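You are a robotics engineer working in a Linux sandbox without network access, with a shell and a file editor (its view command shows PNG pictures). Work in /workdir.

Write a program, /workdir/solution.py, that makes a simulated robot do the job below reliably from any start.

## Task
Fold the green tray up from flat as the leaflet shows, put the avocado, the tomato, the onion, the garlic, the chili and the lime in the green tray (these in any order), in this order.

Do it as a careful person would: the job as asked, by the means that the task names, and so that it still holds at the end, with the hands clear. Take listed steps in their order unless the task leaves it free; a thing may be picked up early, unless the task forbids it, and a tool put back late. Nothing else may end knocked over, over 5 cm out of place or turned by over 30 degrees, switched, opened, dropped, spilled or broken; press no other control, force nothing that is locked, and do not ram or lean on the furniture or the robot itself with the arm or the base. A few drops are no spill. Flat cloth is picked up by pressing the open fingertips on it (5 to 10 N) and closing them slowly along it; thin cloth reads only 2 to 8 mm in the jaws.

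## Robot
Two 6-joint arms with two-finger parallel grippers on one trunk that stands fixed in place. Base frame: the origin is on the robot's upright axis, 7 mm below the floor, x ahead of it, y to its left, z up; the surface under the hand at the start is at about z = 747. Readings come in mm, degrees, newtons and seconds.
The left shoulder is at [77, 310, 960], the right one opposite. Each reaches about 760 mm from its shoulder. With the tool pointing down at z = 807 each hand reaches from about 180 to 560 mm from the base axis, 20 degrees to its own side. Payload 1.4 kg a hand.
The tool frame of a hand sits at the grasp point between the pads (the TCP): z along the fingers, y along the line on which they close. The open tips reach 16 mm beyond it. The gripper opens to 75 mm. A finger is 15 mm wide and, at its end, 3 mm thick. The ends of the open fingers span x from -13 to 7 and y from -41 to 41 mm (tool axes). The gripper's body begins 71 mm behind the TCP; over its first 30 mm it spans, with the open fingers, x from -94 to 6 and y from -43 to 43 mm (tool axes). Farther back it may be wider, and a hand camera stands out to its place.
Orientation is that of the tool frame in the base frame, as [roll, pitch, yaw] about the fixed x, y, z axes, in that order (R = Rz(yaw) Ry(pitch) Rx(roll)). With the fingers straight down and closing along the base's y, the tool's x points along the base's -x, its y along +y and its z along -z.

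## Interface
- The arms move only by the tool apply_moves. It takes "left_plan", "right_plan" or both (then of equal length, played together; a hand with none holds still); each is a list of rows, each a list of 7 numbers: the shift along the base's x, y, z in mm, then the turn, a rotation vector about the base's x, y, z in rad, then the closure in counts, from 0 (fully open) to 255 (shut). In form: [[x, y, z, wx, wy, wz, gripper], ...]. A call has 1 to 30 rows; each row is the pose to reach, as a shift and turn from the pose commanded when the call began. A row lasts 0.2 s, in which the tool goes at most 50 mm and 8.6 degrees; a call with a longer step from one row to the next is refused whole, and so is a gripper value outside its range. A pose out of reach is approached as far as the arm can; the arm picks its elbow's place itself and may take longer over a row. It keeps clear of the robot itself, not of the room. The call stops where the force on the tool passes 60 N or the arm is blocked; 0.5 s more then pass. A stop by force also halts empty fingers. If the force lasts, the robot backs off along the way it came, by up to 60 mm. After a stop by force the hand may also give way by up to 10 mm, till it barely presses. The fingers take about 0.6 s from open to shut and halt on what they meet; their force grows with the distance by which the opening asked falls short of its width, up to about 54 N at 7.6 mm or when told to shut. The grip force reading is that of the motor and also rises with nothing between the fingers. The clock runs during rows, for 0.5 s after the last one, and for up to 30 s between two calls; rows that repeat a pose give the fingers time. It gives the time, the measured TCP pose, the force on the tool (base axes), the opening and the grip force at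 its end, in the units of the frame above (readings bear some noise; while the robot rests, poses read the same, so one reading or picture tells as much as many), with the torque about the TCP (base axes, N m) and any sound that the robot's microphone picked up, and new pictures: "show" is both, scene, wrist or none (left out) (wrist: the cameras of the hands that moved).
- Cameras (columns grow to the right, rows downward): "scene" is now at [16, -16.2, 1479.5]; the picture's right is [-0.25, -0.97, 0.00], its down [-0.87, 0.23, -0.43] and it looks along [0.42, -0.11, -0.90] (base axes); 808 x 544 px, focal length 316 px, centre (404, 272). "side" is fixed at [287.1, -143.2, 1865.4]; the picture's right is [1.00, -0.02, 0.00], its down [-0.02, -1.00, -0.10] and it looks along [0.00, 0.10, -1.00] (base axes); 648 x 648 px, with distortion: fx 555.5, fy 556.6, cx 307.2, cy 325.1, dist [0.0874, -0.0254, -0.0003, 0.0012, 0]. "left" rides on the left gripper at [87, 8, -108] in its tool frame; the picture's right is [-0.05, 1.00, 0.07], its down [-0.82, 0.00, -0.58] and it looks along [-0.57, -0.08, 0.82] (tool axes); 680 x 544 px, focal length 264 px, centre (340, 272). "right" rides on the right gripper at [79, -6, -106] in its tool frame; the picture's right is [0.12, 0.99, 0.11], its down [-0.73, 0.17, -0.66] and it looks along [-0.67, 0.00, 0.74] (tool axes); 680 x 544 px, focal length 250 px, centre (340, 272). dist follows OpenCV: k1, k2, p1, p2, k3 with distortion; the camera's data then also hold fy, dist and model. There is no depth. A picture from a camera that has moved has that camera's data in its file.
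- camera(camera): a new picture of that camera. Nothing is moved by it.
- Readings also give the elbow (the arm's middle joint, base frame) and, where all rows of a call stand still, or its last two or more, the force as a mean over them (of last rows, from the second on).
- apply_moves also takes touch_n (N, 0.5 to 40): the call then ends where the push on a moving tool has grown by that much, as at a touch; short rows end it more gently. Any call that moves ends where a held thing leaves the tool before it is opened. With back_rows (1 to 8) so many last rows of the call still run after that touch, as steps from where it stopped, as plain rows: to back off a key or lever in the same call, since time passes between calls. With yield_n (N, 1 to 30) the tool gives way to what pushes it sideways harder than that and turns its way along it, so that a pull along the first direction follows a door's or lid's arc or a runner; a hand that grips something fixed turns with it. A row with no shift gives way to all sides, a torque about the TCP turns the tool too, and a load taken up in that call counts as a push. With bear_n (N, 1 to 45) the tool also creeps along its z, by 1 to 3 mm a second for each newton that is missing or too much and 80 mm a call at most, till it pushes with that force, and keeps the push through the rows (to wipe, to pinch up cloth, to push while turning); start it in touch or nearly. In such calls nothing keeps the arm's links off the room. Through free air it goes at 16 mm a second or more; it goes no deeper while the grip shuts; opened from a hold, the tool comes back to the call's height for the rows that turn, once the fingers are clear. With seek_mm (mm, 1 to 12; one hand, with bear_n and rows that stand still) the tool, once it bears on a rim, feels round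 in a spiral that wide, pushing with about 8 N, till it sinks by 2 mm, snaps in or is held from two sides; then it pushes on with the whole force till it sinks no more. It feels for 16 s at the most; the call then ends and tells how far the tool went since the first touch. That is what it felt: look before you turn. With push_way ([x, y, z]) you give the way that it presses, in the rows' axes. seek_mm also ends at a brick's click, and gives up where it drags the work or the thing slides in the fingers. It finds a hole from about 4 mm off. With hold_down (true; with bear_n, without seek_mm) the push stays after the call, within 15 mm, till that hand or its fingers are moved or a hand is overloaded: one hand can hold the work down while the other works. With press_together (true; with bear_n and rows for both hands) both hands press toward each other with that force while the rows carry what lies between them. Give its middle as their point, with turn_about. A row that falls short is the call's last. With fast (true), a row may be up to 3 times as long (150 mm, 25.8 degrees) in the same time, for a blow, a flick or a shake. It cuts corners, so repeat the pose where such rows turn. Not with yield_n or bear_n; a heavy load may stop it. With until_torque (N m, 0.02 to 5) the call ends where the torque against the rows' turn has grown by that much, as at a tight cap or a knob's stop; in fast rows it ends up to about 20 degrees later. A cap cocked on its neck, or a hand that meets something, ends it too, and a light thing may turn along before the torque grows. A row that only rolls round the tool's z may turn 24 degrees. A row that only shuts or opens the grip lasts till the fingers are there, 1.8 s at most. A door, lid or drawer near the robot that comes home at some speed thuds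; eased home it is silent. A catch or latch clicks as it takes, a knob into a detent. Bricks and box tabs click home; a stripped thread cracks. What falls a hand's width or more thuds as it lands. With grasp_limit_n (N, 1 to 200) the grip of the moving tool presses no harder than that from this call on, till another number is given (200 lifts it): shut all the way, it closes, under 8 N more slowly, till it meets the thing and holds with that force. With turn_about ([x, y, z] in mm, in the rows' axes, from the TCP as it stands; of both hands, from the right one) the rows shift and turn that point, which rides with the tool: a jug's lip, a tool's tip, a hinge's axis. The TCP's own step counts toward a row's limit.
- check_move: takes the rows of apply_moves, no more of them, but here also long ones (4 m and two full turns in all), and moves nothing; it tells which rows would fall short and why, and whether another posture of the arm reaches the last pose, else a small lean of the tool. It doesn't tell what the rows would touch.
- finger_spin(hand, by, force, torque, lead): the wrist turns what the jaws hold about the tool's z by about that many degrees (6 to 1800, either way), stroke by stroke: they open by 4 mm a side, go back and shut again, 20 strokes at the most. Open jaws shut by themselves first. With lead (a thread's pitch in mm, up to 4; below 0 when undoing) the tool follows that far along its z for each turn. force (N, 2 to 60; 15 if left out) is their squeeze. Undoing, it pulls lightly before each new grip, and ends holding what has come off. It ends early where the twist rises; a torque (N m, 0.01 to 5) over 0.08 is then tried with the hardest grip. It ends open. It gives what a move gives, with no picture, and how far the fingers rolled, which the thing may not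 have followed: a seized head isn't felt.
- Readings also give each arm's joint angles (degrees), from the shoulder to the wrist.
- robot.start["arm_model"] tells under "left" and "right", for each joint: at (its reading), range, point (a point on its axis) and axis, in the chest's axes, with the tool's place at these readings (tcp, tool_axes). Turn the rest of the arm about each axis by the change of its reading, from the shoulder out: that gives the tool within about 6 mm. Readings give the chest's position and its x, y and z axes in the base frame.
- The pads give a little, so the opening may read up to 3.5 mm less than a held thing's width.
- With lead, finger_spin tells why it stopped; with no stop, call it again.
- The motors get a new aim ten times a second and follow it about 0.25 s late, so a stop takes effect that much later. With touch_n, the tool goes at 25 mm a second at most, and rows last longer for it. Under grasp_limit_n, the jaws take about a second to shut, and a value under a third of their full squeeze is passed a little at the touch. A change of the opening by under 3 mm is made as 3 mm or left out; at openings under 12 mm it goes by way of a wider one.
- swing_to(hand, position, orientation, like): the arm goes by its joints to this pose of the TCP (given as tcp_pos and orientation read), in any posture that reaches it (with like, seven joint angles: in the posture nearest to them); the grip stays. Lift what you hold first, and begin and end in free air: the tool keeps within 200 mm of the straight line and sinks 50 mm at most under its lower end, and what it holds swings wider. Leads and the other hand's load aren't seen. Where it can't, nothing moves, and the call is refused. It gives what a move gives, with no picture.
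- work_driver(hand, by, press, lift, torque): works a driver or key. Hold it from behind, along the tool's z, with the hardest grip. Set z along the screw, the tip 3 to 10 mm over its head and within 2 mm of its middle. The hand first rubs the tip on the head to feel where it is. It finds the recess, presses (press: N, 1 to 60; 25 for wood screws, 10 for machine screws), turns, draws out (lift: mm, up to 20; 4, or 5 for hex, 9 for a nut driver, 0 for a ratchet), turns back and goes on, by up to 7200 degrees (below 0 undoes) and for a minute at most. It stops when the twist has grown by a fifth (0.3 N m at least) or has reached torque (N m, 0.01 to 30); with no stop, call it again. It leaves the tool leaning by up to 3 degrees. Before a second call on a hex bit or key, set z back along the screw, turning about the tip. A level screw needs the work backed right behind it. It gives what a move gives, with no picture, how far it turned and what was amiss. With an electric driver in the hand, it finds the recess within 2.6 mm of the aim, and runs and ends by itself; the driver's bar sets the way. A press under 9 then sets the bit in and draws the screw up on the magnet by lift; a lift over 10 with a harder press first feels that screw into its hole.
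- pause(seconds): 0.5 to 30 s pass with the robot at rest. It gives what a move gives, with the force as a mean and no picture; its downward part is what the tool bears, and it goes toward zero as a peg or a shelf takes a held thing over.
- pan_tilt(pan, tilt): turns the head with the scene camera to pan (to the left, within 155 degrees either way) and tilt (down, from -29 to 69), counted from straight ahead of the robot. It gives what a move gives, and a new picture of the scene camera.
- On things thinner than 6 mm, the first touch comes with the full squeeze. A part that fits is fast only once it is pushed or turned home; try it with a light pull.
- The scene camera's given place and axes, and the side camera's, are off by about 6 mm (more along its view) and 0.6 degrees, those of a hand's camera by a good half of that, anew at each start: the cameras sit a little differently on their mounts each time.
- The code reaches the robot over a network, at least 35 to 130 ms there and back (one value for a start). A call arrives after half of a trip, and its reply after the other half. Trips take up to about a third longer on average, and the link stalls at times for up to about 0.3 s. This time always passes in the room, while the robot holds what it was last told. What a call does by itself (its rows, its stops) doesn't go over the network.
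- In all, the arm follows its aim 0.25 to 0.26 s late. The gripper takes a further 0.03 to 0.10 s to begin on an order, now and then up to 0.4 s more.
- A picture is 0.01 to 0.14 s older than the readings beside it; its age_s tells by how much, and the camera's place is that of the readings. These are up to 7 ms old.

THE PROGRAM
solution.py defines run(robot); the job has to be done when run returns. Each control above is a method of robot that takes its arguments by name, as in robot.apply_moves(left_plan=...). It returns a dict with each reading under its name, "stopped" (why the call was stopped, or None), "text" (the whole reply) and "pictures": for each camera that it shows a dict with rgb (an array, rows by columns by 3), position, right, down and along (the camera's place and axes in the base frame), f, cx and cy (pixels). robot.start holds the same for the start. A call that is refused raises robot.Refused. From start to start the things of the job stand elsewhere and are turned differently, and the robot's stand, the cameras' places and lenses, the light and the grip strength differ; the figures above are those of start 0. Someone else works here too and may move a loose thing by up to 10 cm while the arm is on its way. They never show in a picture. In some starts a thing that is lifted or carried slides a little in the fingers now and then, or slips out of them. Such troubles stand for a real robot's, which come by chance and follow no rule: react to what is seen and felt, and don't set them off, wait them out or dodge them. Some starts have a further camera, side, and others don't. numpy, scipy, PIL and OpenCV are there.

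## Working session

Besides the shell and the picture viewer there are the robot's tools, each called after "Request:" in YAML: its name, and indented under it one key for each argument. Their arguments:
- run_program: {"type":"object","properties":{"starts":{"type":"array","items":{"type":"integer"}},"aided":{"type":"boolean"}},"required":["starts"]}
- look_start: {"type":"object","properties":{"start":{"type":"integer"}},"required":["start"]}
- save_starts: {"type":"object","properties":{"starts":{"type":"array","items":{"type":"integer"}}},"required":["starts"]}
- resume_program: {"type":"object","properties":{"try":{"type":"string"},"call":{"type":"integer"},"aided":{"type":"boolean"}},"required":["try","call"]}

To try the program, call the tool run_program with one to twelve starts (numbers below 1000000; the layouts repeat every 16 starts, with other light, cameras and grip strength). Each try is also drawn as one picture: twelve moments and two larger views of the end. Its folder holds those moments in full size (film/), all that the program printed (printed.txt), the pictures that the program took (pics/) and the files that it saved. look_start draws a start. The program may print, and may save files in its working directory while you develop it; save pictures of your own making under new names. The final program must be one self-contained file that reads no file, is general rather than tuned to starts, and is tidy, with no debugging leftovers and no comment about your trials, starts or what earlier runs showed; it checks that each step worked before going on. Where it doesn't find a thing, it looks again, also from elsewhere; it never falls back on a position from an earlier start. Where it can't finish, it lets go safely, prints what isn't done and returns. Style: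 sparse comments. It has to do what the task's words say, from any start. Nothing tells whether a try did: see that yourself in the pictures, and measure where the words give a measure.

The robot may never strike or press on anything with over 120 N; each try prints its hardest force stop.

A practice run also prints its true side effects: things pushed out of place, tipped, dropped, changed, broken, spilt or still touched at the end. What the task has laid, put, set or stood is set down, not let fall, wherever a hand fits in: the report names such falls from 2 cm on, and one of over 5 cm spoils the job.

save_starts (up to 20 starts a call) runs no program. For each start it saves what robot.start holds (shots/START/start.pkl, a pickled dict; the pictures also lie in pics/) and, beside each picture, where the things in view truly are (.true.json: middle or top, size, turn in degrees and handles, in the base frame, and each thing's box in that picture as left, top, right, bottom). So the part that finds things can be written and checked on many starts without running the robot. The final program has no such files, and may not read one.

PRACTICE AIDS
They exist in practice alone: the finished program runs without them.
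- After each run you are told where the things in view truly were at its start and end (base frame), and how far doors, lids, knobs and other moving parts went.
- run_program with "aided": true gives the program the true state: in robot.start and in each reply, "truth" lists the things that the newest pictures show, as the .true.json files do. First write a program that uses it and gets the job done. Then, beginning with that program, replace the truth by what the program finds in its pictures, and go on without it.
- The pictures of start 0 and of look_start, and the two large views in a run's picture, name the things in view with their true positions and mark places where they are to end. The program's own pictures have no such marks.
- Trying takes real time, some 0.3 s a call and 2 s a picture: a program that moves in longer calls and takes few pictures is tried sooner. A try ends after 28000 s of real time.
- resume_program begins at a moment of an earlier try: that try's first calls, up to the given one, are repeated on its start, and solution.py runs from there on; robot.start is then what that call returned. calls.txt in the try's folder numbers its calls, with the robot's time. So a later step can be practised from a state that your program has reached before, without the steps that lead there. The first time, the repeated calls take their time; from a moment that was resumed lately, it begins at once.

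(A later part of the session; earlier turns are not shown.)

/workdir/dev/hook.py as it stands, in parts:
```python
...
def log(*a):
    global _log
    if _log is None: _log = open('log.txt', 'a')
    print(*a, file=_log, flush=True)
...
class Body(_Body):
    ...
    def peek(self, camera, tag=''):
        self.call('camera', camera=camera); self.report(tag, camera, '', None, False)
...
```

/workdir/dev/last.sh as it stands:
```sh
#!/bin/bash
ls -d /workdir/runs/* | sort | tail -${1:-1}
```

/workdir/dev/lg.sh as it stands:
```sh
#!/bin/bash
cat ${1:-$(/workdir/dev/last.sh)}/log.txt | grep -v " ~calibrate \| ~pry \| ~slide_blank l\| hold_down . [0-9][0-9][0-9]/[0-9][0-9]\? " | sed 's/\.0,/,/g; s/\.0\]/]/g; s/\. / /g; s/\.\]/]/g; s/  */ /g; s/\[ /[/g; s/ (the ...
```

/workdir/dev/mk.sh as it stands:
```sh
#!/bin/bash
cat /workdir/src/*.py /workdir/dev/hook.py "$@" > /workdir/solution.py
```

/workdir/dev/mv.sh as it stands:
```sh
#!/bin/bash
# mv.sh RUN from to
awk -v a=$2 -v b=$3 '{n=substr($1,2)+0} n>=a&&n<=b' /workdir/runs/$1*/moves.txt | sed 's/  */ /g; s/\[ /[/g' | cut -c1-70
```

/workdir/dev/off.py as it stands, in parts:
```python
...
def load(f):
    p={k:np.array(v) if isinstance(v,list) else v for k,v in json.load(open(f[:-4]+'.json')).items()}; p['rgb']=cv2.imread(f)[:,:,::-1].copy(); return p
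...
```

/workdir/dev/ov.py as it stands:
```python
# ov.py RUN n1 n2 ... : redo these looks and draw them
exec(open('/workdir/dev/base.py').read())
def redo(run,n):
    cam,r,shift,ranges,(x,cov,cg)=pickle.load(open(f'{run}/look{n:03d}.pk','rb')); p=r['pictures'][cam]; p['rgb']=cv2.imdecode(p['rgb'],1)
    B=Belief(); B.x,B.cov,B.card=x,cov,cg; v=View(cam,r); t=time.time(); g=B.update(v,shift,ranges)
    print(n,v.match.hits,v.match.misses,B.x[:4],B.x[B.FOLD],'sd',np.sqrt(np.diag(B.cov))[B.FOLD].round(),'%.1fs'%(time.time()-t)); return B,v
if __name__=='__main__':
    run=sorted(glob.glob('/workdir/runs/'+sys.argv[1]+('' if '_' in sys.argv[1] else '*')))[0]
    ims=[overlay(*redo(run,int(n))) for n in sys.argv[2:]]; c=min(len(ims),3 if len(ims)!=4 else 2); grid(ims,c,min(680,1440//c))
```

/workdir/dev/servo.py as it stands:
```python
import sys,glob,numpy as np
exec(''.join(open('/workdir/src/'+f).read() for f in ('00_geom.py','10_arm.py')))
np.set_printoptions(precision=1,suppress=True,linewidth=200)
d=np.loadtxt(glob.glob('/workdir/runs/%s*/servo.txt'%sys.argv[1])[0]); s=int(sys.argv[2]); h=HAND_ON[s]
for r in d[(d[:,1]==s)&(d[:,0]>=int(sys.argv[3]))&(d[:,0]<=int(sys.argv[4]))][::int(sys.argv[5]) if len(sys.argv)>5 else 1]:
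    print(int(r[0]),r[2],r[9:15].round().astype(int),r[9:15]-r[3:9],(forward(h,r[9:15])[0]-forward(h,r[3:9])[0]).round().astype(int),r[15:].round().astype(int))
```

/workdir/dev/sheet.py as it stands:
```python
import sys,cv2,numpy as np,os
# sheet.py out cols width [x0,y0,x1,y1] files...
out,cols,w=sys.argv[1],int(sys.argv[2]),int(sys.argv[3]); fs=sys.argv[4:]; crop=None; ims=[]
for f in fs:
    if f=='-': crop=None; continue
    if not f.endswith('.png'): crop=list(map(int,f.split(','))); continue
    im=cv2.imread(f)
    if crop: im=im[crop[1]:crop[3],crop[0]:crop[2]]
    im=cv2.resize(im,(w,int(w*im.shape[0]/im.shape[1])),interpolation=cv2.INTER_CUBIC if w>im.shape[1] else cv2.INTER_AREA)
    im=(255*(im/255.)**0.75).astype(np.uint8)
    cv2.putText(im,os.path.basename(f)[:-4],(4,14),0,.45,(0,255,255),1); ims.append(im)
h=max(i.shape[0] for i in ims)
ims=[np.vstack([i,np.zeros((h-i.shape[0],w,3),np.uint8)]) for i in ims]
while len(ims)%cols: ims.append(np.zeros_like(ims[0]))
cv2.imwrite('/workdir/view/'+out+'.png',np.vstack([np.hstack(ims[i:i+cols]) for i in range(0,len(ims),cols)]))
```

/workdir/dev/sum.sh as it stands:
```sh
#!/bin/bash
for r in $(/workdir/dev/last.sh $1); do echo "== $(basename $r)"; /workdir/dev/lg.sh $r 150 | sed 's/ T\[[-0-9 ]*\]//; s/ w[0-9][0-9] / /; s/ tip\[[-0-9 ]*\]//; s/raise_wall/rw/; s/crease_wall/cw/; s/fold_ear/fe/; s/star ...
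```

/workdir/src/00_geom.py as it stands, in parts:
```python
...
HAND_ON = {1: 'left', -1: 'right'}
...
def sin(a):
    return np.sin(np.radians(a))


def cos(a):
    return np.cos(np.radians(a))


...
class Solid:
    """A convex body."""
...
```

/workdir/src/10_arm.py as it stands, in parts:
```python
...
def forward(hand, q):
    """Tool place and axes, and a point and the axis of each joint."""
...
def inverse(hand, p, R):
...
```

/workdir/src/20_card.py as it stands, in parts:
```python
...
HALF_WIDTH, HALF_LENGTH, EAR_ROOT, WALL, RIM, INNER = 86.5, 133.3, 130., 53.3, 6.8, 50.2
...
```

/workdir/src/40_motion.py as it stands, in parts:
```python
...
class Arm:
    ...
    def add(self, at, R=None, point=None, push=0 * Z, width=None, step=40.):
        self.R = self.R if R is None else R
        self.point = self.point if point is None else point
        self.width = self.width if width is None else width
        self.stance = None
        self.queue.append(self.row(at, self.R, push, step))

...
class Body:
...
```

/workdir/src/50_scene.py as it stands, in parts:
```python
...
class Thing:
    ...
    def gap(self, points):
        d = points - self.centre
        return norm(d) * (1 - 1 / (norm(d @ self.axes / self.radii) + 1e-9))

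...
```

```bash
cd /workdir; dev/sum.sh 8 "survey\|slide_blank\| tuck_ears \| top "
```

```text
== 083_start10
 plan [406 29 -4] [390 49 3] []; plan [386 50 3] [386 50 3] [];#73 rw l 311/6 F48(47); plan [391 49 -4] [391 69 1] []; plan [388 70 2] [388 70 2] [];#108 cw l 319/2 F86(85) lf-7(-6) rf-20;#133 rw l 370/6 B50(51);#141 cw l 336/59 B88(87) lb-14(-13) rb-13;#160 fe l 324/22 B85 lb85(84);#166 fe l 268/12 F84(82) lf82;#183 fe r 318/7 rb82(83);#189 fe r 277/7 rf80(81);#205 sf r 275/7 B85 rb83 F83 rf80(81) Ro28 Rt-0(1) Ri3(1);#230 sf l 286/8 B85 lb84 Lo27(28) Lt1 Li3(1) F84 lf82; #244 click, click;#249 ce l 211/7 B89 lb90 Lo89(90) Lt90(80) Li90(99) F89 lf90;#259 ce l 211/7 Lt90 Li90; #282 click, click;#287 ce r 198/3 B90 rb90 F91 rf90 Ro89(90) Rt90(80) Ri90(99);#297 ce r 202/3 Rt90(89) Ri90;
== 083_start11
 #11 left OOR the arm can't take that pose from this posture; short by 7.0 mm and 4.0 degrees); plan [495 -196 -22] [399 -126 5] []; plan [445 -137 -7] [397 -137 5] []; plan [396 -136 5] [396 -126 5] [];#86 rw r 368/12 F51;#94 cw r 347/14 F84 lf-20 rf-1(-1);#119 rw r 320/5 B48 w0 F[3 0 1];#127 cw r 311/4 B86 lb-20 rb-11(-10);#151 fe r 297/1 B83 rb85(84);#162 fe r 272/9 rf80;#179 fe l 280/9 B84 lb82;#185 fe l 254/13 lf79;#201 sf l 282/11 B83 lb82 Lo27(28) Lt2(1) Li2(1) F80 lf79;#226 sf r 271/10 B83 rb84 F80 rf80 Ro27 Rt1 Ri3(1); #240 click, click;#245 ce r 193/0 B89 rb90 Lo27(20) F88 rf90 Ro90 Rt90(80) Ri90(99);#255 ce r 193/0 Lo27(20) Rt90(89) Ri90; #271 stopped in row 2 (left hand): the held thing left the tool;#285 ce l 204/0 B88 lb90 Lo89(90) Lt90(76) Li90(103) F89 lf90; #289 click, click;#295 ce l 207/0 Lt90 Li90(89);
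== 083_start14
 plan [383 161 14] [383 81 4] []; plan [380 103 8] [380 83 5] []; plan [379 85 5] [379 85 5] [];#85 rw l 343/1 F50;#93 cw l 321/3 F85(84) lf-4(-4) rf-20;#118 rw l 285/3 B45(46);#126 cw l 278/1 B86 lb-10(-9) rb-20;#145 fe l 278/3 lb9;#156 fe l 288/0 B83 lb87(86);#167 fe l 268/1 B82(81) lf15; plan [369 68 10] [377 78 5] []; plan [371 71 9] [379 81 4] []; plan [377 76 7] [385 86 4] [];#214 fe l 254/3 lf67(68);#220 fe l 266/9 F82 lf87(86);#237 fe r 313/3 B83 rb83;#243 fe r 273/13 rf81;#259 sf r 275/12 B83 rb83 F82 rf81 Ro27 Rt-0(1) Ri3(1);#284 sf l 280/16 B82 lb86 Lo27 Lt2(1) Li2(1) F82 lf86;#303 ce l 189/0 B87 lb90 Lo89(90) Lt90(76) Li90(103) F87 lf90; #307 click, click;#313 ce l 186/0 Lt90 Li90(89) lf90;#341 ce r 196/0 B89 rb90 F89 rf90 Ro89(90) Rt90(75) Ri90(104); #345 click, click;#351 ce r 199/0 Rt90(92) Ri90(87);
== 083_start2
 plan [337 112 6] [385 92 1] []; plan [382 93 1] [390 73 1] []; plan [392 74 1] [392 74 1] [];#87 rw l 328/3 F45(46);#95 cw l 312/2 F85(84) lf-5(-4) rf-20;#120 rw l 306/2 B46;#128 cw l 282/2 B86(85) lb-9(-8) rb-20;#147 fe l 280/2 B83 lb84(83);#153 fe l 236/9 lf82;#170 fe r 304/4 rb82(83);#176 fe r 264/10 rf80;#192 sf r 269/5 B82 rb82 F82 rf80 Ro27 Rt0(1) Ri3(1);#217 sf l 264/11 B82 lb83 Lo27 Lt1 Li2(1) F81 lf81(82); #231 click, click;#236 ce l 190/0 B89 lb90 Lo89(90) Lt90(80) Li90(99) F88 lf90;#246 ce l 191/0 Lt90(89) Li90 lf90;#274 ce r 187/0 B88 rb90 F88 rf90 Ro89(90) Rt90(79) Ri90(100); #278 click, click;#284 ce r 185/0 Rt90(89) Ri90;
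== 083_start4
 plan [336 140 36] [384 70 4] []; plan [383 69 4] [383 69 4] [];#74 rw l 353/6 F47;#82 cw l 335/9 F85(84) lf-4(-4) rf-20; #94 the left forearm leant on something, up to 13 N;#107 rw l 335/8 B45(46);#115 cw l 306/12 B86(85) lb-9(-9) rb-20;#134 fe l 320/14 lb83;#140 fe l 284/18 B83 F83 lf82(81);#157 fe r 307/9 rb82;#163 fe r 275/12 rf80;#179 sf r 270/10 B83 rb82 F82 rf80 Ro27 Rt-1 Ri3(1);#204 sf l 281/12 B83 lb83 Lo28(29) Lt1 Li2(1) F82 lf81; #215 stopped in row 2 (right hand):  60 N;FAILED the left arm was stopped: stopped in row 2 (right hand):  60 N;
== 083_start5
 plan [438 43 -14] [390 43 3] []; plan [410 44 -6] [386 44 2] []; plan [396 45 -2] [388 45 1] [];#87 rw l 342/3 F48(47);#95 cw l 315/9 F84(83) lf-1(-1) rf-20;#123 rw l 365/24 B-0;#142 rw l 364/14 B-0; #147 the left forearm leant on something, up to 6 N;#161 rw l 370/16 B-1(0);#180 rw l 366/14 B-0;#199 rw l 381/21 B-0;#217 rw l 374/8 B-0;FAILED a long wall would not come up;
== 083_start7
 plan [508 -60 -4] [388 -50 -4] []; plan [406 -54 -4] [390 -44 -4] []; plan [389 -48 -4] [389 -48 -4] [];#88 rw r 366/2 F46;#96 cw r 334/4 F84(83) lf-20 rf-1(-1);#121 rw r 281/3 B50;#129 cw r 279/4 B87 lb-20 rb-14(-13);#153 fe r 141/163 B87(83) rb45(81);#160 fe r 279/2 B83 rb80(81) w0 F[-2 0 -1]; plan [384 -29 -6] [392 -39 -4] [];#178 fe r 259/8 F83(82) rf79;#195 fe l 266/8 lb83;#201 fe l 236/12 lf78;#217 sf l 244/26 B83 lb82 Lo29(27) Lt-1 Li1 F81 lf79(78);#242 sf r 263/7 B81 rb80 F80 rf80(79) Ro29(28) Rt-1 Ri2(1); #249 stopped in row 2 (right hand): the held thing left the tool;#263 ce r 184/0 B87 rb90 Lo29(21) F87 rf90 Ro89(90) Rt90(77) Ri90(102); #267 click, click;#273 ce r 182/0 Lo29(21) Rt90 Ri90(89);#300 ce l 213/58 B88 lb83 Lo16 Lt82(0) Li91(0) F88 lf75;#317 ce l 220/59 B88 lb83 Lo17 Lt74(0) Li101(0) F88 lf75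;#334 ce l 221/57 B89 lb83 Lo16 Lt92(0) Li83(0) F89 lf74;#351 ce l 222/56 B89 lb83 Lo16 Lt98(0) Li81(0) F89 lf74(73);FAILED the tabs of the left end did not click home;
== 083_start9
 plan [454 -18 -22] [390 22 5] []; plan [395 21 2] [387 21 4] [];#74 rw l 329/3 F49(48);#82 cw l 298/3 F84 lf-1(-1) rf-20;#107 rw l 286/2 B53(52);#115 cw l 275/2 B86(85) lb-9(-8) rb-20;#134 fe l 272/6 B84(83) lb84(83);#140 fe l 253/3 lf81;#157 fe r 293/15 rb83;#163 fe r 262/17 rf81;#179 sf r 269/13 B83 rb83 F83 rf82(81) Ro29(28) Rt1 Ri0(1);#204 sf l 272/10 B83 lb83 Lo28 Lt3(1) Li0(1) F82 lf81; #211 stopped in row 2 (left hand): the held thing left the tool; #220 click, click;#225 ce l 199/0 B89 lb90 Lo89(90) Lt90(80) Li90(99) F89 lf90;#235 ce l 197/0 lb90 Lt90(86) Li90(93); #251 stopped in row 2 (right hand): the held thing left the tool; #260 click, click;#265 ce r 192/6 B90 rb90 F90 rf90 Ro89(90) Rt90(80) Ri90(99);#275 ce r 192/6 Rt90 Ri90(89);
```

```bash
cd /workdir && echo S4; dev/mv.sh 083_start4 88 96; dev/mv.sh 083_start4 207 216; echo S5;  dev/mv.sh 083_start5 106 119; dev/mv.sh 083_start5 143 148
```

```text
S4
#89 hold_down r [-19 79 104] w0.0 g46 [-2 -3 0]
#90 hold_down r [-18 79 17] w0.0 g46 [-1 -1 2]
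#91 hold_down r [-18 80 4] w0.0 g45 [-1 -1 1]
#92 hold_down r [-22 75 0] w0.0 g45 [-1 0 30]
#93 pry l [149 92 86] w66.5 g0 [-6 0 0]
#94 pry l [153 91 26] w66.5 g0 [-1 0 2]
#96 pry l [147 91 8] w66.5 g0 [0 0 0]
#207 roll_over l [1 96 61] w64.2 g0 [1 -1 5]
#207 roll_over r [0 -86 1] w0.0 g41 [1 0 27]
#208 roll_over l [0 96 51] w64.2 g0 [1 0 6]
#209 roll_over l [-1 98 44] w52.0 g0 [-1 1 8]
#210 roll_over l [-1 100 37] w36.0 g0 [-1 0 7]
#211 roll_over l [0 105 29] w26.8 g1 [-1 0 6]
#212 roll_over l [0 99 24] w32.8 g0 [1 0 5]
#213 roll_over l [0 99 12] w32.8 g0 [0 -1 4]
#214 lock_tabs l [0 117 12] w32.8 g0 [0 0 2]
#215 lock_tabs l [-1 121 13] w8.5 g59 [-1 2 -1]
#216 run l [-1 118 13] w33.5 g0 [0 0 0]
S5
#106 pry l [157 94 86] w66.6 g0 [-5 1 0]
#107 pry l [148 99 24] w66.6 g0 [-4 0 1]
#109 pry l [148 94 9] w66.6 g0 [3 -2 0]
#110 pry l [150 91 6] w66.3 g0 [2 -4 12]
#111 pry l [97 101 5] w66.7 g1 [7 -3 10]
#111 pry r [-16 78 2] w0.0 g41 [-11 -1 29]
#112 pry l [94 101 3] w66.7 g1 [8 -1 9]
#112 pry r [-16 78 2] w0.0 g41 [-12 -1 30]
#113 pry l [98 102 4] w66.8 g1 [9 -1 6]
#113 pry r [-16 78 2] w0.0 g41 [-12 -1 31]
#114 pry l [93 103 3] w66.7 g1 [2 1 6]
#114 pry r [-15 79 3] w0.0 g41 [-11 -1 31]
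#115 pry l [40 101 44] w29.6 g0 [3 0 0]
#115 pry r [8 73 9] w0.0 g41 [4 3 22]
#117 pry l [151 94 48] w45.8 g0 [-5 0 0]
#117 pry r [2 72 6] w0.0 g40 [5 0 27]
#118 rise l [532 129 849] w45.8 g0 [6 -1 0]
#119 steady r [-6 76 6] w0.0 g41 [2 0 29]
#143 pry l [153 95 88] w66.2 g0 [-1 0 -1]
#144 pry l [168 94 25] w66.2 g0 [-2 1 1]
#146 pry l [147 95 9] w66.2 g0 [-3 1 0]
#147 pry l [150 93 8] w65.9 g0 [1 -3 13]
#148 pry l [99 101 4] w66.6 g2 [9 -3 10]
#148 pry r [-9 75 3] w0.0 g41 [-10 0 28]
```

```bash
cd /workdir && echo S14; dev/mv.sh 083_start14 138 167 | grep -v "rise\|inspect"; echo S7; dev/mv.sh 083_start7 274 292 | grep " l \["; grep -n "leant" runs/083_start4/calls.txt | cut -c1-300;  python3 dev/ov.py 083_start7 153 300 >/dev/null; cp view/a.png view/b.png; python3 dev/ov.py 083_start5 110; python3 -c "
import cv2,numpy as np
a=cv2.imread('view/a.png');b=cv2.imread('view/b.png');cv2.imwrite('view/a.png',cv2.resize(np.hstack([b,a]),None,fx=.72,fy=.72,interpolation=cv2.INTER_AREA))"
```

```text
S14
#140 fold_ear l [118 172 90] w0.0 g39 [-3 1 0]
#141 fold_ear l [83 140 35] w0.0 g39 [2 17 8]
#141 fold_ear r [-5 -95 2] w0.0 g39 [-1 -1 33]
#142 fold_ear l [47 163 94] w0.0 g39 [0 0 -2]
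#142 fold_ear r [-7 -91 2] w0.0 g38 [-1 -2 33]
#146 fold_ear l [104 181 90] w0.0 g38 [-1 0 0]
#147 fold_ear l [72 81 29] w0.0 g39 [-1 2 0]
#147 fold_ear r [-7 -91 2] w0.0 g38 [0 -1 32]
#148 fold_ear l [48 164 94] w0.0 g39 [1 -1 -1]
#148 fold_ear r [-7 -91 2] w0.0 g39 [0 -1 33]
#150 steady r [-7 -92 2] w0.0 g38 [-1 -2 31]
#151 steady r [-7 -91 2] w0.0 g39 [0 -2 32]
#152 steady r [-7 -92 2] w0.0 g38 [0 -1 30]
#153 steady r [-8 -91 2] w0.0 g39 [-1 -1 30]
#154 steady r [-8 -92 2] w0.0 g39 [-1 -2 32]
#157 fold_ear l [-115 176 91] w0.0 g38 [1 -1 0]
#158 fold_ear l [-76 176 33] w0.0 g39 [1 22 17]
#158 fold_ear r [-4 -98 2] w0.0 g39 [-1 -3 35]
#159 fold_ear l [-50 164 94] w0.0 g38 [0 -1 -1]
#159 fold_ear r [-4 -98 2] w0.0 g39 [0 -3 34]
#161 steady r [-3 -98 3] w0.0 g39 [0 -2 34]
#162 steady r [-4 -98 2] w0.0 g39 [0 -3 34]
#163 steady r [-4 -97 2] w0.0 g38 [-1 -1 34]
#164 steady r [-3 -97 3] w0.0 g39 [2 -1 33]
#165 steady r [-4 -98 2] w0.0 g38 [0 -2 34]
S7
#274 rise l [0 85 6] w0.0 g35 [-1 0 0]
#275 rise l [390 52 872] w0.0 g35 [-1 0 -1]
#276 park l [301 468 956] w0.0 g35 [-2 -2 -1]
#283 roll_over l [-1 229 117] w0.0 g35 [-4 0 0]
#284 roll_over l [6 86 87] w0.0 g35 [-2 1 0]
#285 roll_over l [2 96 60] w64.3 g0 [0 0 2]
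#286 roll_over l [2 96 49] w64.3 g0 [0 0 1]
#287 roll_over l [2 99 42] w52.2 g0 [-2 1 0]
#288 roll_over l [3 102 34] w36.3 g0 [0 0 1]
#289 roll_over l [3 107 27] w28.1 g0 [1 0 0]
#290 roll_over l [1 102 21] w33.2 g0 [1 -1 0]
#291 roll_over l [1 102 13] w33.2 g0 [1 0 0]
#292 lock_tabs l [1 119 13] w33.2 g0 [0 2 0]Traceback (most recent call last):
  File "/workdir/dev/ov.py", line 9, in <module>
    ims=[overlay(*redo(run,int(n))) for n in sys.argv[2:]]; c=min(len(ims),3 if len(ims)!=4 else 2); grid(ims,c,min(680,1440//c))
                  ~~~~^^^^^^^^^^^^
  File "/workdir/dev/ov.py", line 4, in redo
    cam,r,shift,ranges,(x,cov,cg)=pickle.load(open(f'{run}/look{n:03d}.pk','rb')); p=r['pictures'][cam]; p['rgb']=cv2.imdecode(p['rgb'],1)
                                              ~~~~^^^^^^^^^^^^^^^^^^^^^^^^^^^^^^
FileNotFoundError: [Errno 2] No such file or directory: '/workdir/runs/083_start5/look110.pk'
```

View /workdir/view/a.png

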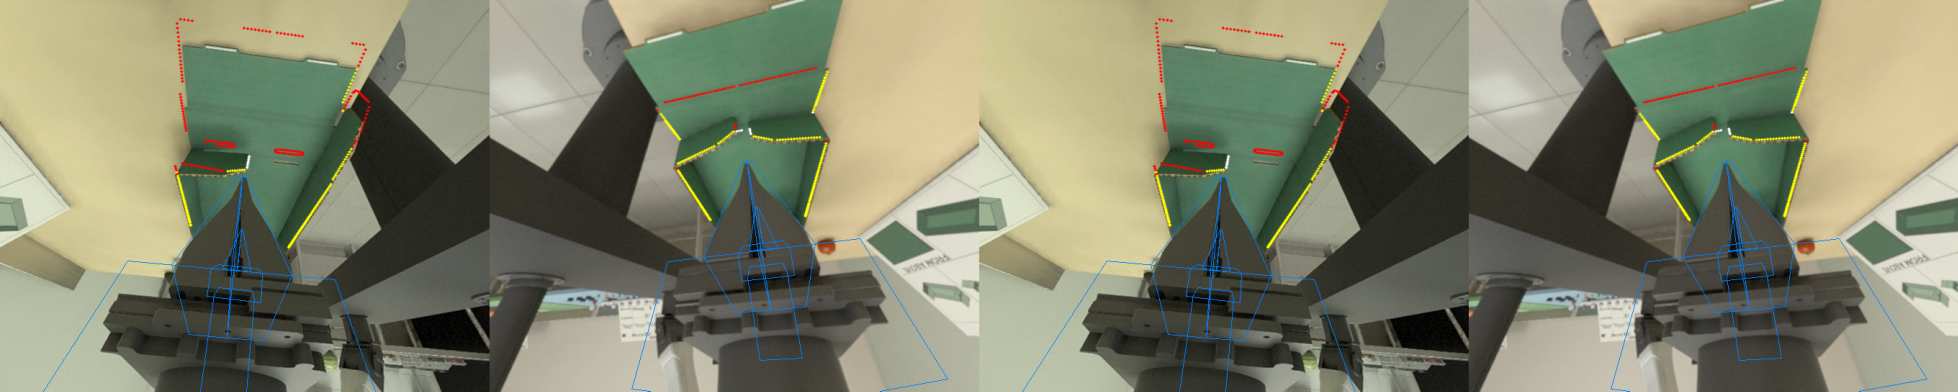

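```bash
cd /workdir && cat > dev/e42.py <<'E'
SRC,AT='083_start14',157
def run(robot):
    body=Body(robot); arm=body.arms[1]; sx=-1; far=140
    wall, rest = body.belief.angle('wall', sx), body.belief.angle('ear', sx, arm.side); log(wall,rest)
    def behind(angle, along=52, up=24):
        return np.array([sx * (HALF_WIDTH + up * cos(wall) - along * sin(angle) * sin(wall)), arm.side * (EAR_ROOT + along * cos(angle)),
                         1.5 + up * sin(wall) + along * sin(angle) * cos(wall)])
    arm.add(behind(rest - 25) + 8 * Z, step=20)
    for i,angle in enumerate(np.linspace(rest - 10, far, 12)):
        arm.add(behind(angle), push=-2 * np.array([sx * cos(angle), arm.side * sin(angle), 0]), step=12)
        if i in (1,3,5,7,9): arm.run(); body.peek('left',str(behind(angle).round()))
E
dev/mk.sh dev/e42.py
cat > dev/st.py <<'E'
exec(open('/workdir/dev/base.py').read())
def states(run):
    out={}
    with open('/workdir/runs/%s/state2.pk'%run,'rb') as fh:
        try:
            while True: k,st=pickle.load(fh); out[st[0]]=st
        except EOFError: pass
    return out
E
cat > /tmp/t2.py <<'E'
exec(open('/workdir/dev/st.py').read())
for run,n in (('083_start4',94),('083_start5',147)):
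    st=states(run)[n]; leaf=Solid(*st[2]['body'][1]); P={}
    for s in (1,-1):
        c=st[4][s]['command']; q=inverse(HAND_ON[s],c[0],c[1]); p,R,pts,_=forward(HAND_ON[s],q); print(run,s,q.round(),pts[2:5].round().tolist(),p.round(),'leaf gap',leaf.gap(pts[2:5]).round())
E
python3 /tmp/t2.py
```

```text
083_start4 1 [  9.  70.  40.  83.  55. -77.] [[325.0, 257.0, 1051.0], [572.0, 217.0, 1025.0], [556.0, 220.0, 952.0]] [502. 169. 797.] leaf gap [306. 107.  83.]
083_start4 -1 [ 57.  50. 102.  12.  82. -36.] [[180.0, -115.0, 1131.0], [273.0, 28.0, 945.0], [284.0, 46.0, 874.0]] [292.  55. 702.] leaf gap [582. 368. 318.]
083_start5 1 [ 26.  79.  28.  78.  91. -76.] [[310.0, 176.0, 1010.0], [536.0, 64.0, 993.0], [530.0, 67.0, 919.0]] [526. 118. 755.] leaf gap [427. 271. 239.]
083_start5 -1 [ 55.  52. 101.  12.  84. -32.] [[192.0, -115.0, 1123.0], [289.0, 21.0, 934.0], [301.0, 38.0, 863.0]] [312.  43. 692.] leaf gap [670. 455. 404.]
```

Request:
resume_program:
  try: "083_start14"
  call: 157
  aided: true

```text
start 14: the program ran to its end; ended at 306 s after 10 calls; force stops 0; side effects: kit tray is still touched; kit tray left front ear is still touched; picture: runs/084_start14/film.png
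truly, at the start (base frame, mm): green tray middle [386.0, 158.0, 740.0], turned -77.0 degrees; avocado middle [454.0, 430.0, 767.0], turned -67.0 degrees; green tray inside top [390.0, 159.0, 742.0], turned -77.0 degrees; tomato middle [542.0, -159.0, 759.0], turned -47.0 degrees; onion middle [663.0, -125.0, 767.0], turned -133.0 degrees; garlic middle [289.0, -248.0, 760.0], turned -166.0 degrees; chili middle [280.0, 477.0, 749.0], turned 175.0 degrees; lime middle [375.0, 521.0, 761.0], turned 5.0 degrees; green tray left outer wall middle [349.0, 314.0, 740.0], turned to 0.0 degrees (shut 90.0, open 0.0); green tray left wall top middle [342.0, 343.0, 740.0], turned to 0.0 degrees (shut 90.0, open 0.0); green tray left inner wall middle [335.0, 371.0, 740.0], turned to 0.0 degrees (shut 90.0, open 0.0); green tray left front ear middle [238.0, 297.0, 740.0], turned to 0.0 degrees (shut 90.0, open 0.0); green tray left back ear middle [456.0, 349.0, 740.0], turned to 0.0 degrees (shut 90.0, open 0.0); green tray front wall middle [276.0, 132.0, 740.0], turned to 0.0 degrees (shut 90.0, open 0.0); green tray back wall middle [496.0, 184.0, 740.0], turned to 0.0 degrees (shut 90.0, open 0.0); green tray right outer wall middle [423.0, 3.0, 740.0], turned to 0.0 degrees (shut 90.0, open 0.0)
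truly, at the end (base frame, mm): green tray middle [371.0, 65.0, 740.0], turned -81.0 degrees; green tray inside top [375.0, 65.0, 742.0], turned -81.0 degrees; tomato middle [542.0, -159.0, 759.0], turned -47.0 degrees; onion middle [663.0, -125.0, 767.0], turned -133.0 degrees; garlic middle [289.0, -248.0, 760.0], turned -166.0 degrees; chili middle [280.0, 477.0, 749.0], turned 175.0 degrees; lime middle [375.0, 521.0, 761.0], turned 5.0 degrees; green tray left front ear middle [280.0, 215.0, 764.0], turned to 31.3 degrees (shut 90.0, open 0.0); green tray right outer wall middle [397.0, -93.0, 741.0], turned to 0.9 degrees (shut 90.0, open 0.0); green tray left wall top middle [340.0, 252.0, 740.0], turned to -0.1 degrees (shut 90.0, open 0.0); green tray left outer wall middle [345.0, 223.0, 740.0], turned to -0.0 degrees (shut 90.0, open 0.0); green tray left inner wall middle [335.0, 281.0, 740.0], turned to 0.2 degrees (shut 90.0, open 0.0); green tray right wall top middle [402.0, -122.0, 741.0], turned to -0.0 degrees (shut 90.0, open 0.0); green tray right front ear middle [312.0, -116.0, 765.0], turned to -4.1 degrees (shut 90.0, open 0.0); green tray front wall middle [287.0, 51.0, 767.0], turned to 92.9 degrees (shut 90.0, open 0.0); green tray back wall middle [460.0, 80.0, 766.0], turned to 80.9 degrees (shut 90.0, open 0.0)
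truly, parts that move: green tray left outer wall turns from 90 (shut) to 0 (open) degrees: 0 at the start, 0 to 0 on the way, -0 at the end; green tray left wall top turns from 90 (shut) to 0 (open) degrees: 0 at the start, -0.1 to 0.1 on the way, -0.1 at the end; green tray left inner wall turns from 90 (shut) to 0 (open) degrees: 0 at the start, 0 to 0.2 on the way, 0.2 at the end; green tray left front ear turns from 90 (shut) to 0 (open) degrees: 0 at the start, -16 to 31.3 on the way, 31.3 at the end; green tray left back ear turns from 90 (shut) to 0 (open) degrees: 0 at the start, -22.5 to 165.4 on the way, 86.4 at the end; green tray front wall turns from 90 (shut) to 0 (open) degrees: 0 at the start, 0 to 141.9 on the way, 92.9 at the end; green tray back wall turns from 90 (shut) to 0 (open) degrees: 0 at the start, 0 to 144.3 on the way, 80.9 at the end; green tray right outer wall turns from 90 (shut) to 0 (open) degrees: 0 at the start, 0 to 1 on the way, 0.9 at the end
```

```bash
cd /workdir && dev/lg.sh; python3 dev/sheet.py a 3 440 170,100,510,380 $(ls $(dev/last.sh)/pics/*.png | tail -4 | head -3)
```

```text
resumed /workdir/runs/083_start14/state2.pk 157
84.87375192704418 -4.7129038376358015
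#159 [-89 182 25] l F(90) lf(14) tip[-82 180 26] w0 F[-3 0 0]
#161 [-65 176 28] l F(93) lf(30) tip[-71 178 27] w0 F[-5 2 3]
#163 [-46 159 29] l tip[-76 181 28] w0 F[-8 10 10]
#165 [-37 136 30] l tip[-75 183 30] w0 F[-4 16 17]
#167 [-41 111 30] l tip[-75 176 32] w0 F[-2 20 19]
```

View /workdir/view/a.png

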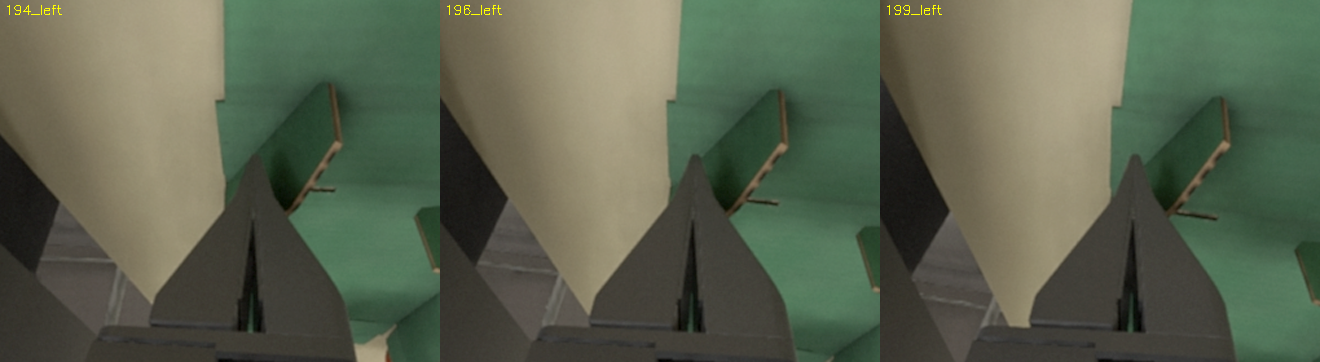

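```bash
cd /workdir && ls runs/083_start4/film | tr '\n' ' '; sed -n '94p;95p' runs/083_start4/calls.txt | cut -c1-100; grep -n "^ *14[67]" runs/083_start5/calls.txt | cut -c1-100; ls runs/083_start5/film | tr '\n' ' '; grep -l "leant" runs/*/log.txt | tr '\n' ' '; grep -h "leant" runs/*/log.txt | cut -c1-90 | head -20
```

```text
00_0s.png 01_17s.png 02_41s.png 03_64s.png 04_80s.png 05_106s.png 06_127s.png 07_165s.png 08_208s.png 09_267s.png 10_337s.png 11_411s.png 94 166.4 s apply_moves
95 166.5 s camera
146:146 257.6 s apply_moves
147:147 258.8 s apply_moves
00_0s.png 01_18s.png 02_45s.png 03_63s.png 04_76s.png 05_104s.png 06_136s.png 07_170s.png 08_214s.png 09_266s.png 10_330s.png 11_405s.png runs/036_start0/log.txt runs/045_start0/log.txt runs/059_start16/log.txt runs/064_start16/log.txt runs/083_start4/log.txt runs/083_start5/log.txt   #22 the right forearm leant on something, up to 12 N
  #24 the right forearm leant on something, up to 11 N | stopped in row 2 (left hand): the
  #55 right hand OOR: row 1 (row 1: the arm would meet the robot's body; short by 14.0 mm 
  #84 the left forearm leant on something, up to 13 N
  #86 right hand OOR: row 4 (row 4: joint 4 at its end (1 is at the shoulder); short by 12
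  #110 the left forearm leant on something, up to 17 N
  #112 right hand OOR: row 4 (row 4: joint 4 at its end (1 is at the shoulder); short by 1
  #136 the left forearm leant on something, up to 17 N
  #138 right hand OOR: row 4 (row 4: joint 4 at its end (1 is at the shoulder); short by 1
  #162 the left forearm leant on something, up to 19 N
  #164 right hand OOR: row 4 (row 4: joint 4 at its end (1 is at the shoulder); short by 1
  #188 right hand OOR: row 3 (row 3: the arm would meet the other arm; short by 4.0 mm and
  #190 right hand OOR: row 4 (row 4: joint 4 at its end (1 is at the shoulder); short by 1
  #214 the left forearm leant on something, up to 19 N
  #121 the left forearm leant on something, up to 4 N
  #94 the left forearm leant on something, up to 13 N
  #147 the left forearm leant on something, up to 6 N
```

```bash
cd /workdir && python3 dev/sheet.py a 2 640 runs/083_start4/film/07_165s.png runs/083_start5/film/08_214s.png; python3 dev/servo.py 083_start4 1 92 97; python3 dev/servo.py 083_start5 1 143 148
```

```text
93 0.0 [  9  60  44  85  55 -77] [-0.   0.2 -0.8  0.5  0.3  0.1] [1 1 1] [-6  0  0]
94 0.0 [  9  70  39  83  56 -77] [-0.  -0.1 -0.8  0.3  0.1  0.1] [2 0 4] [-1  0  2]
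96 0.0 [ 23  67  50  75  89 -75] [-0.1 -0.1  0.1 -0.1 -0.2 -0.2] [0 0 0] [0 0 0]
97 5.0 [ 23  68  50  74  88 -75] [ 0.1 -0.4 -0.5  0.8  0.5  0. ] [1 1 5] [ 5 -2  6]
143 0.0 [ 14  66  32  82  58 -76] [-0.  -0.2 -0.3 -0.3  0.2  0.2] [3 0 3] [-1  0 -1]
144 0.0 [ 13  80  19  81  58 -77] [-0.4  0.  -0.9 -3.3 -0.1 -0.3] [18 -1  2] [-2  1  1]
146 0.0 [ 26  79  26  80  92 -75] [-0.1  0.3 -1.   0.6 -0.3 -0.1] [1 0 1] [-3  1  0]
147 5.0 [ 26  79  27  79  92 -75] [ 0.  -0.4 -1.1  1.4  1.6  0.3] [ 2  4 10] [ 1 -3 13]
148 15.5 [ 27  69  47  76  89 -72] [-0.  -1.7  1.  -7.1  3.3 -0.9] [32 -5  1] [ 9 -3 10]
```

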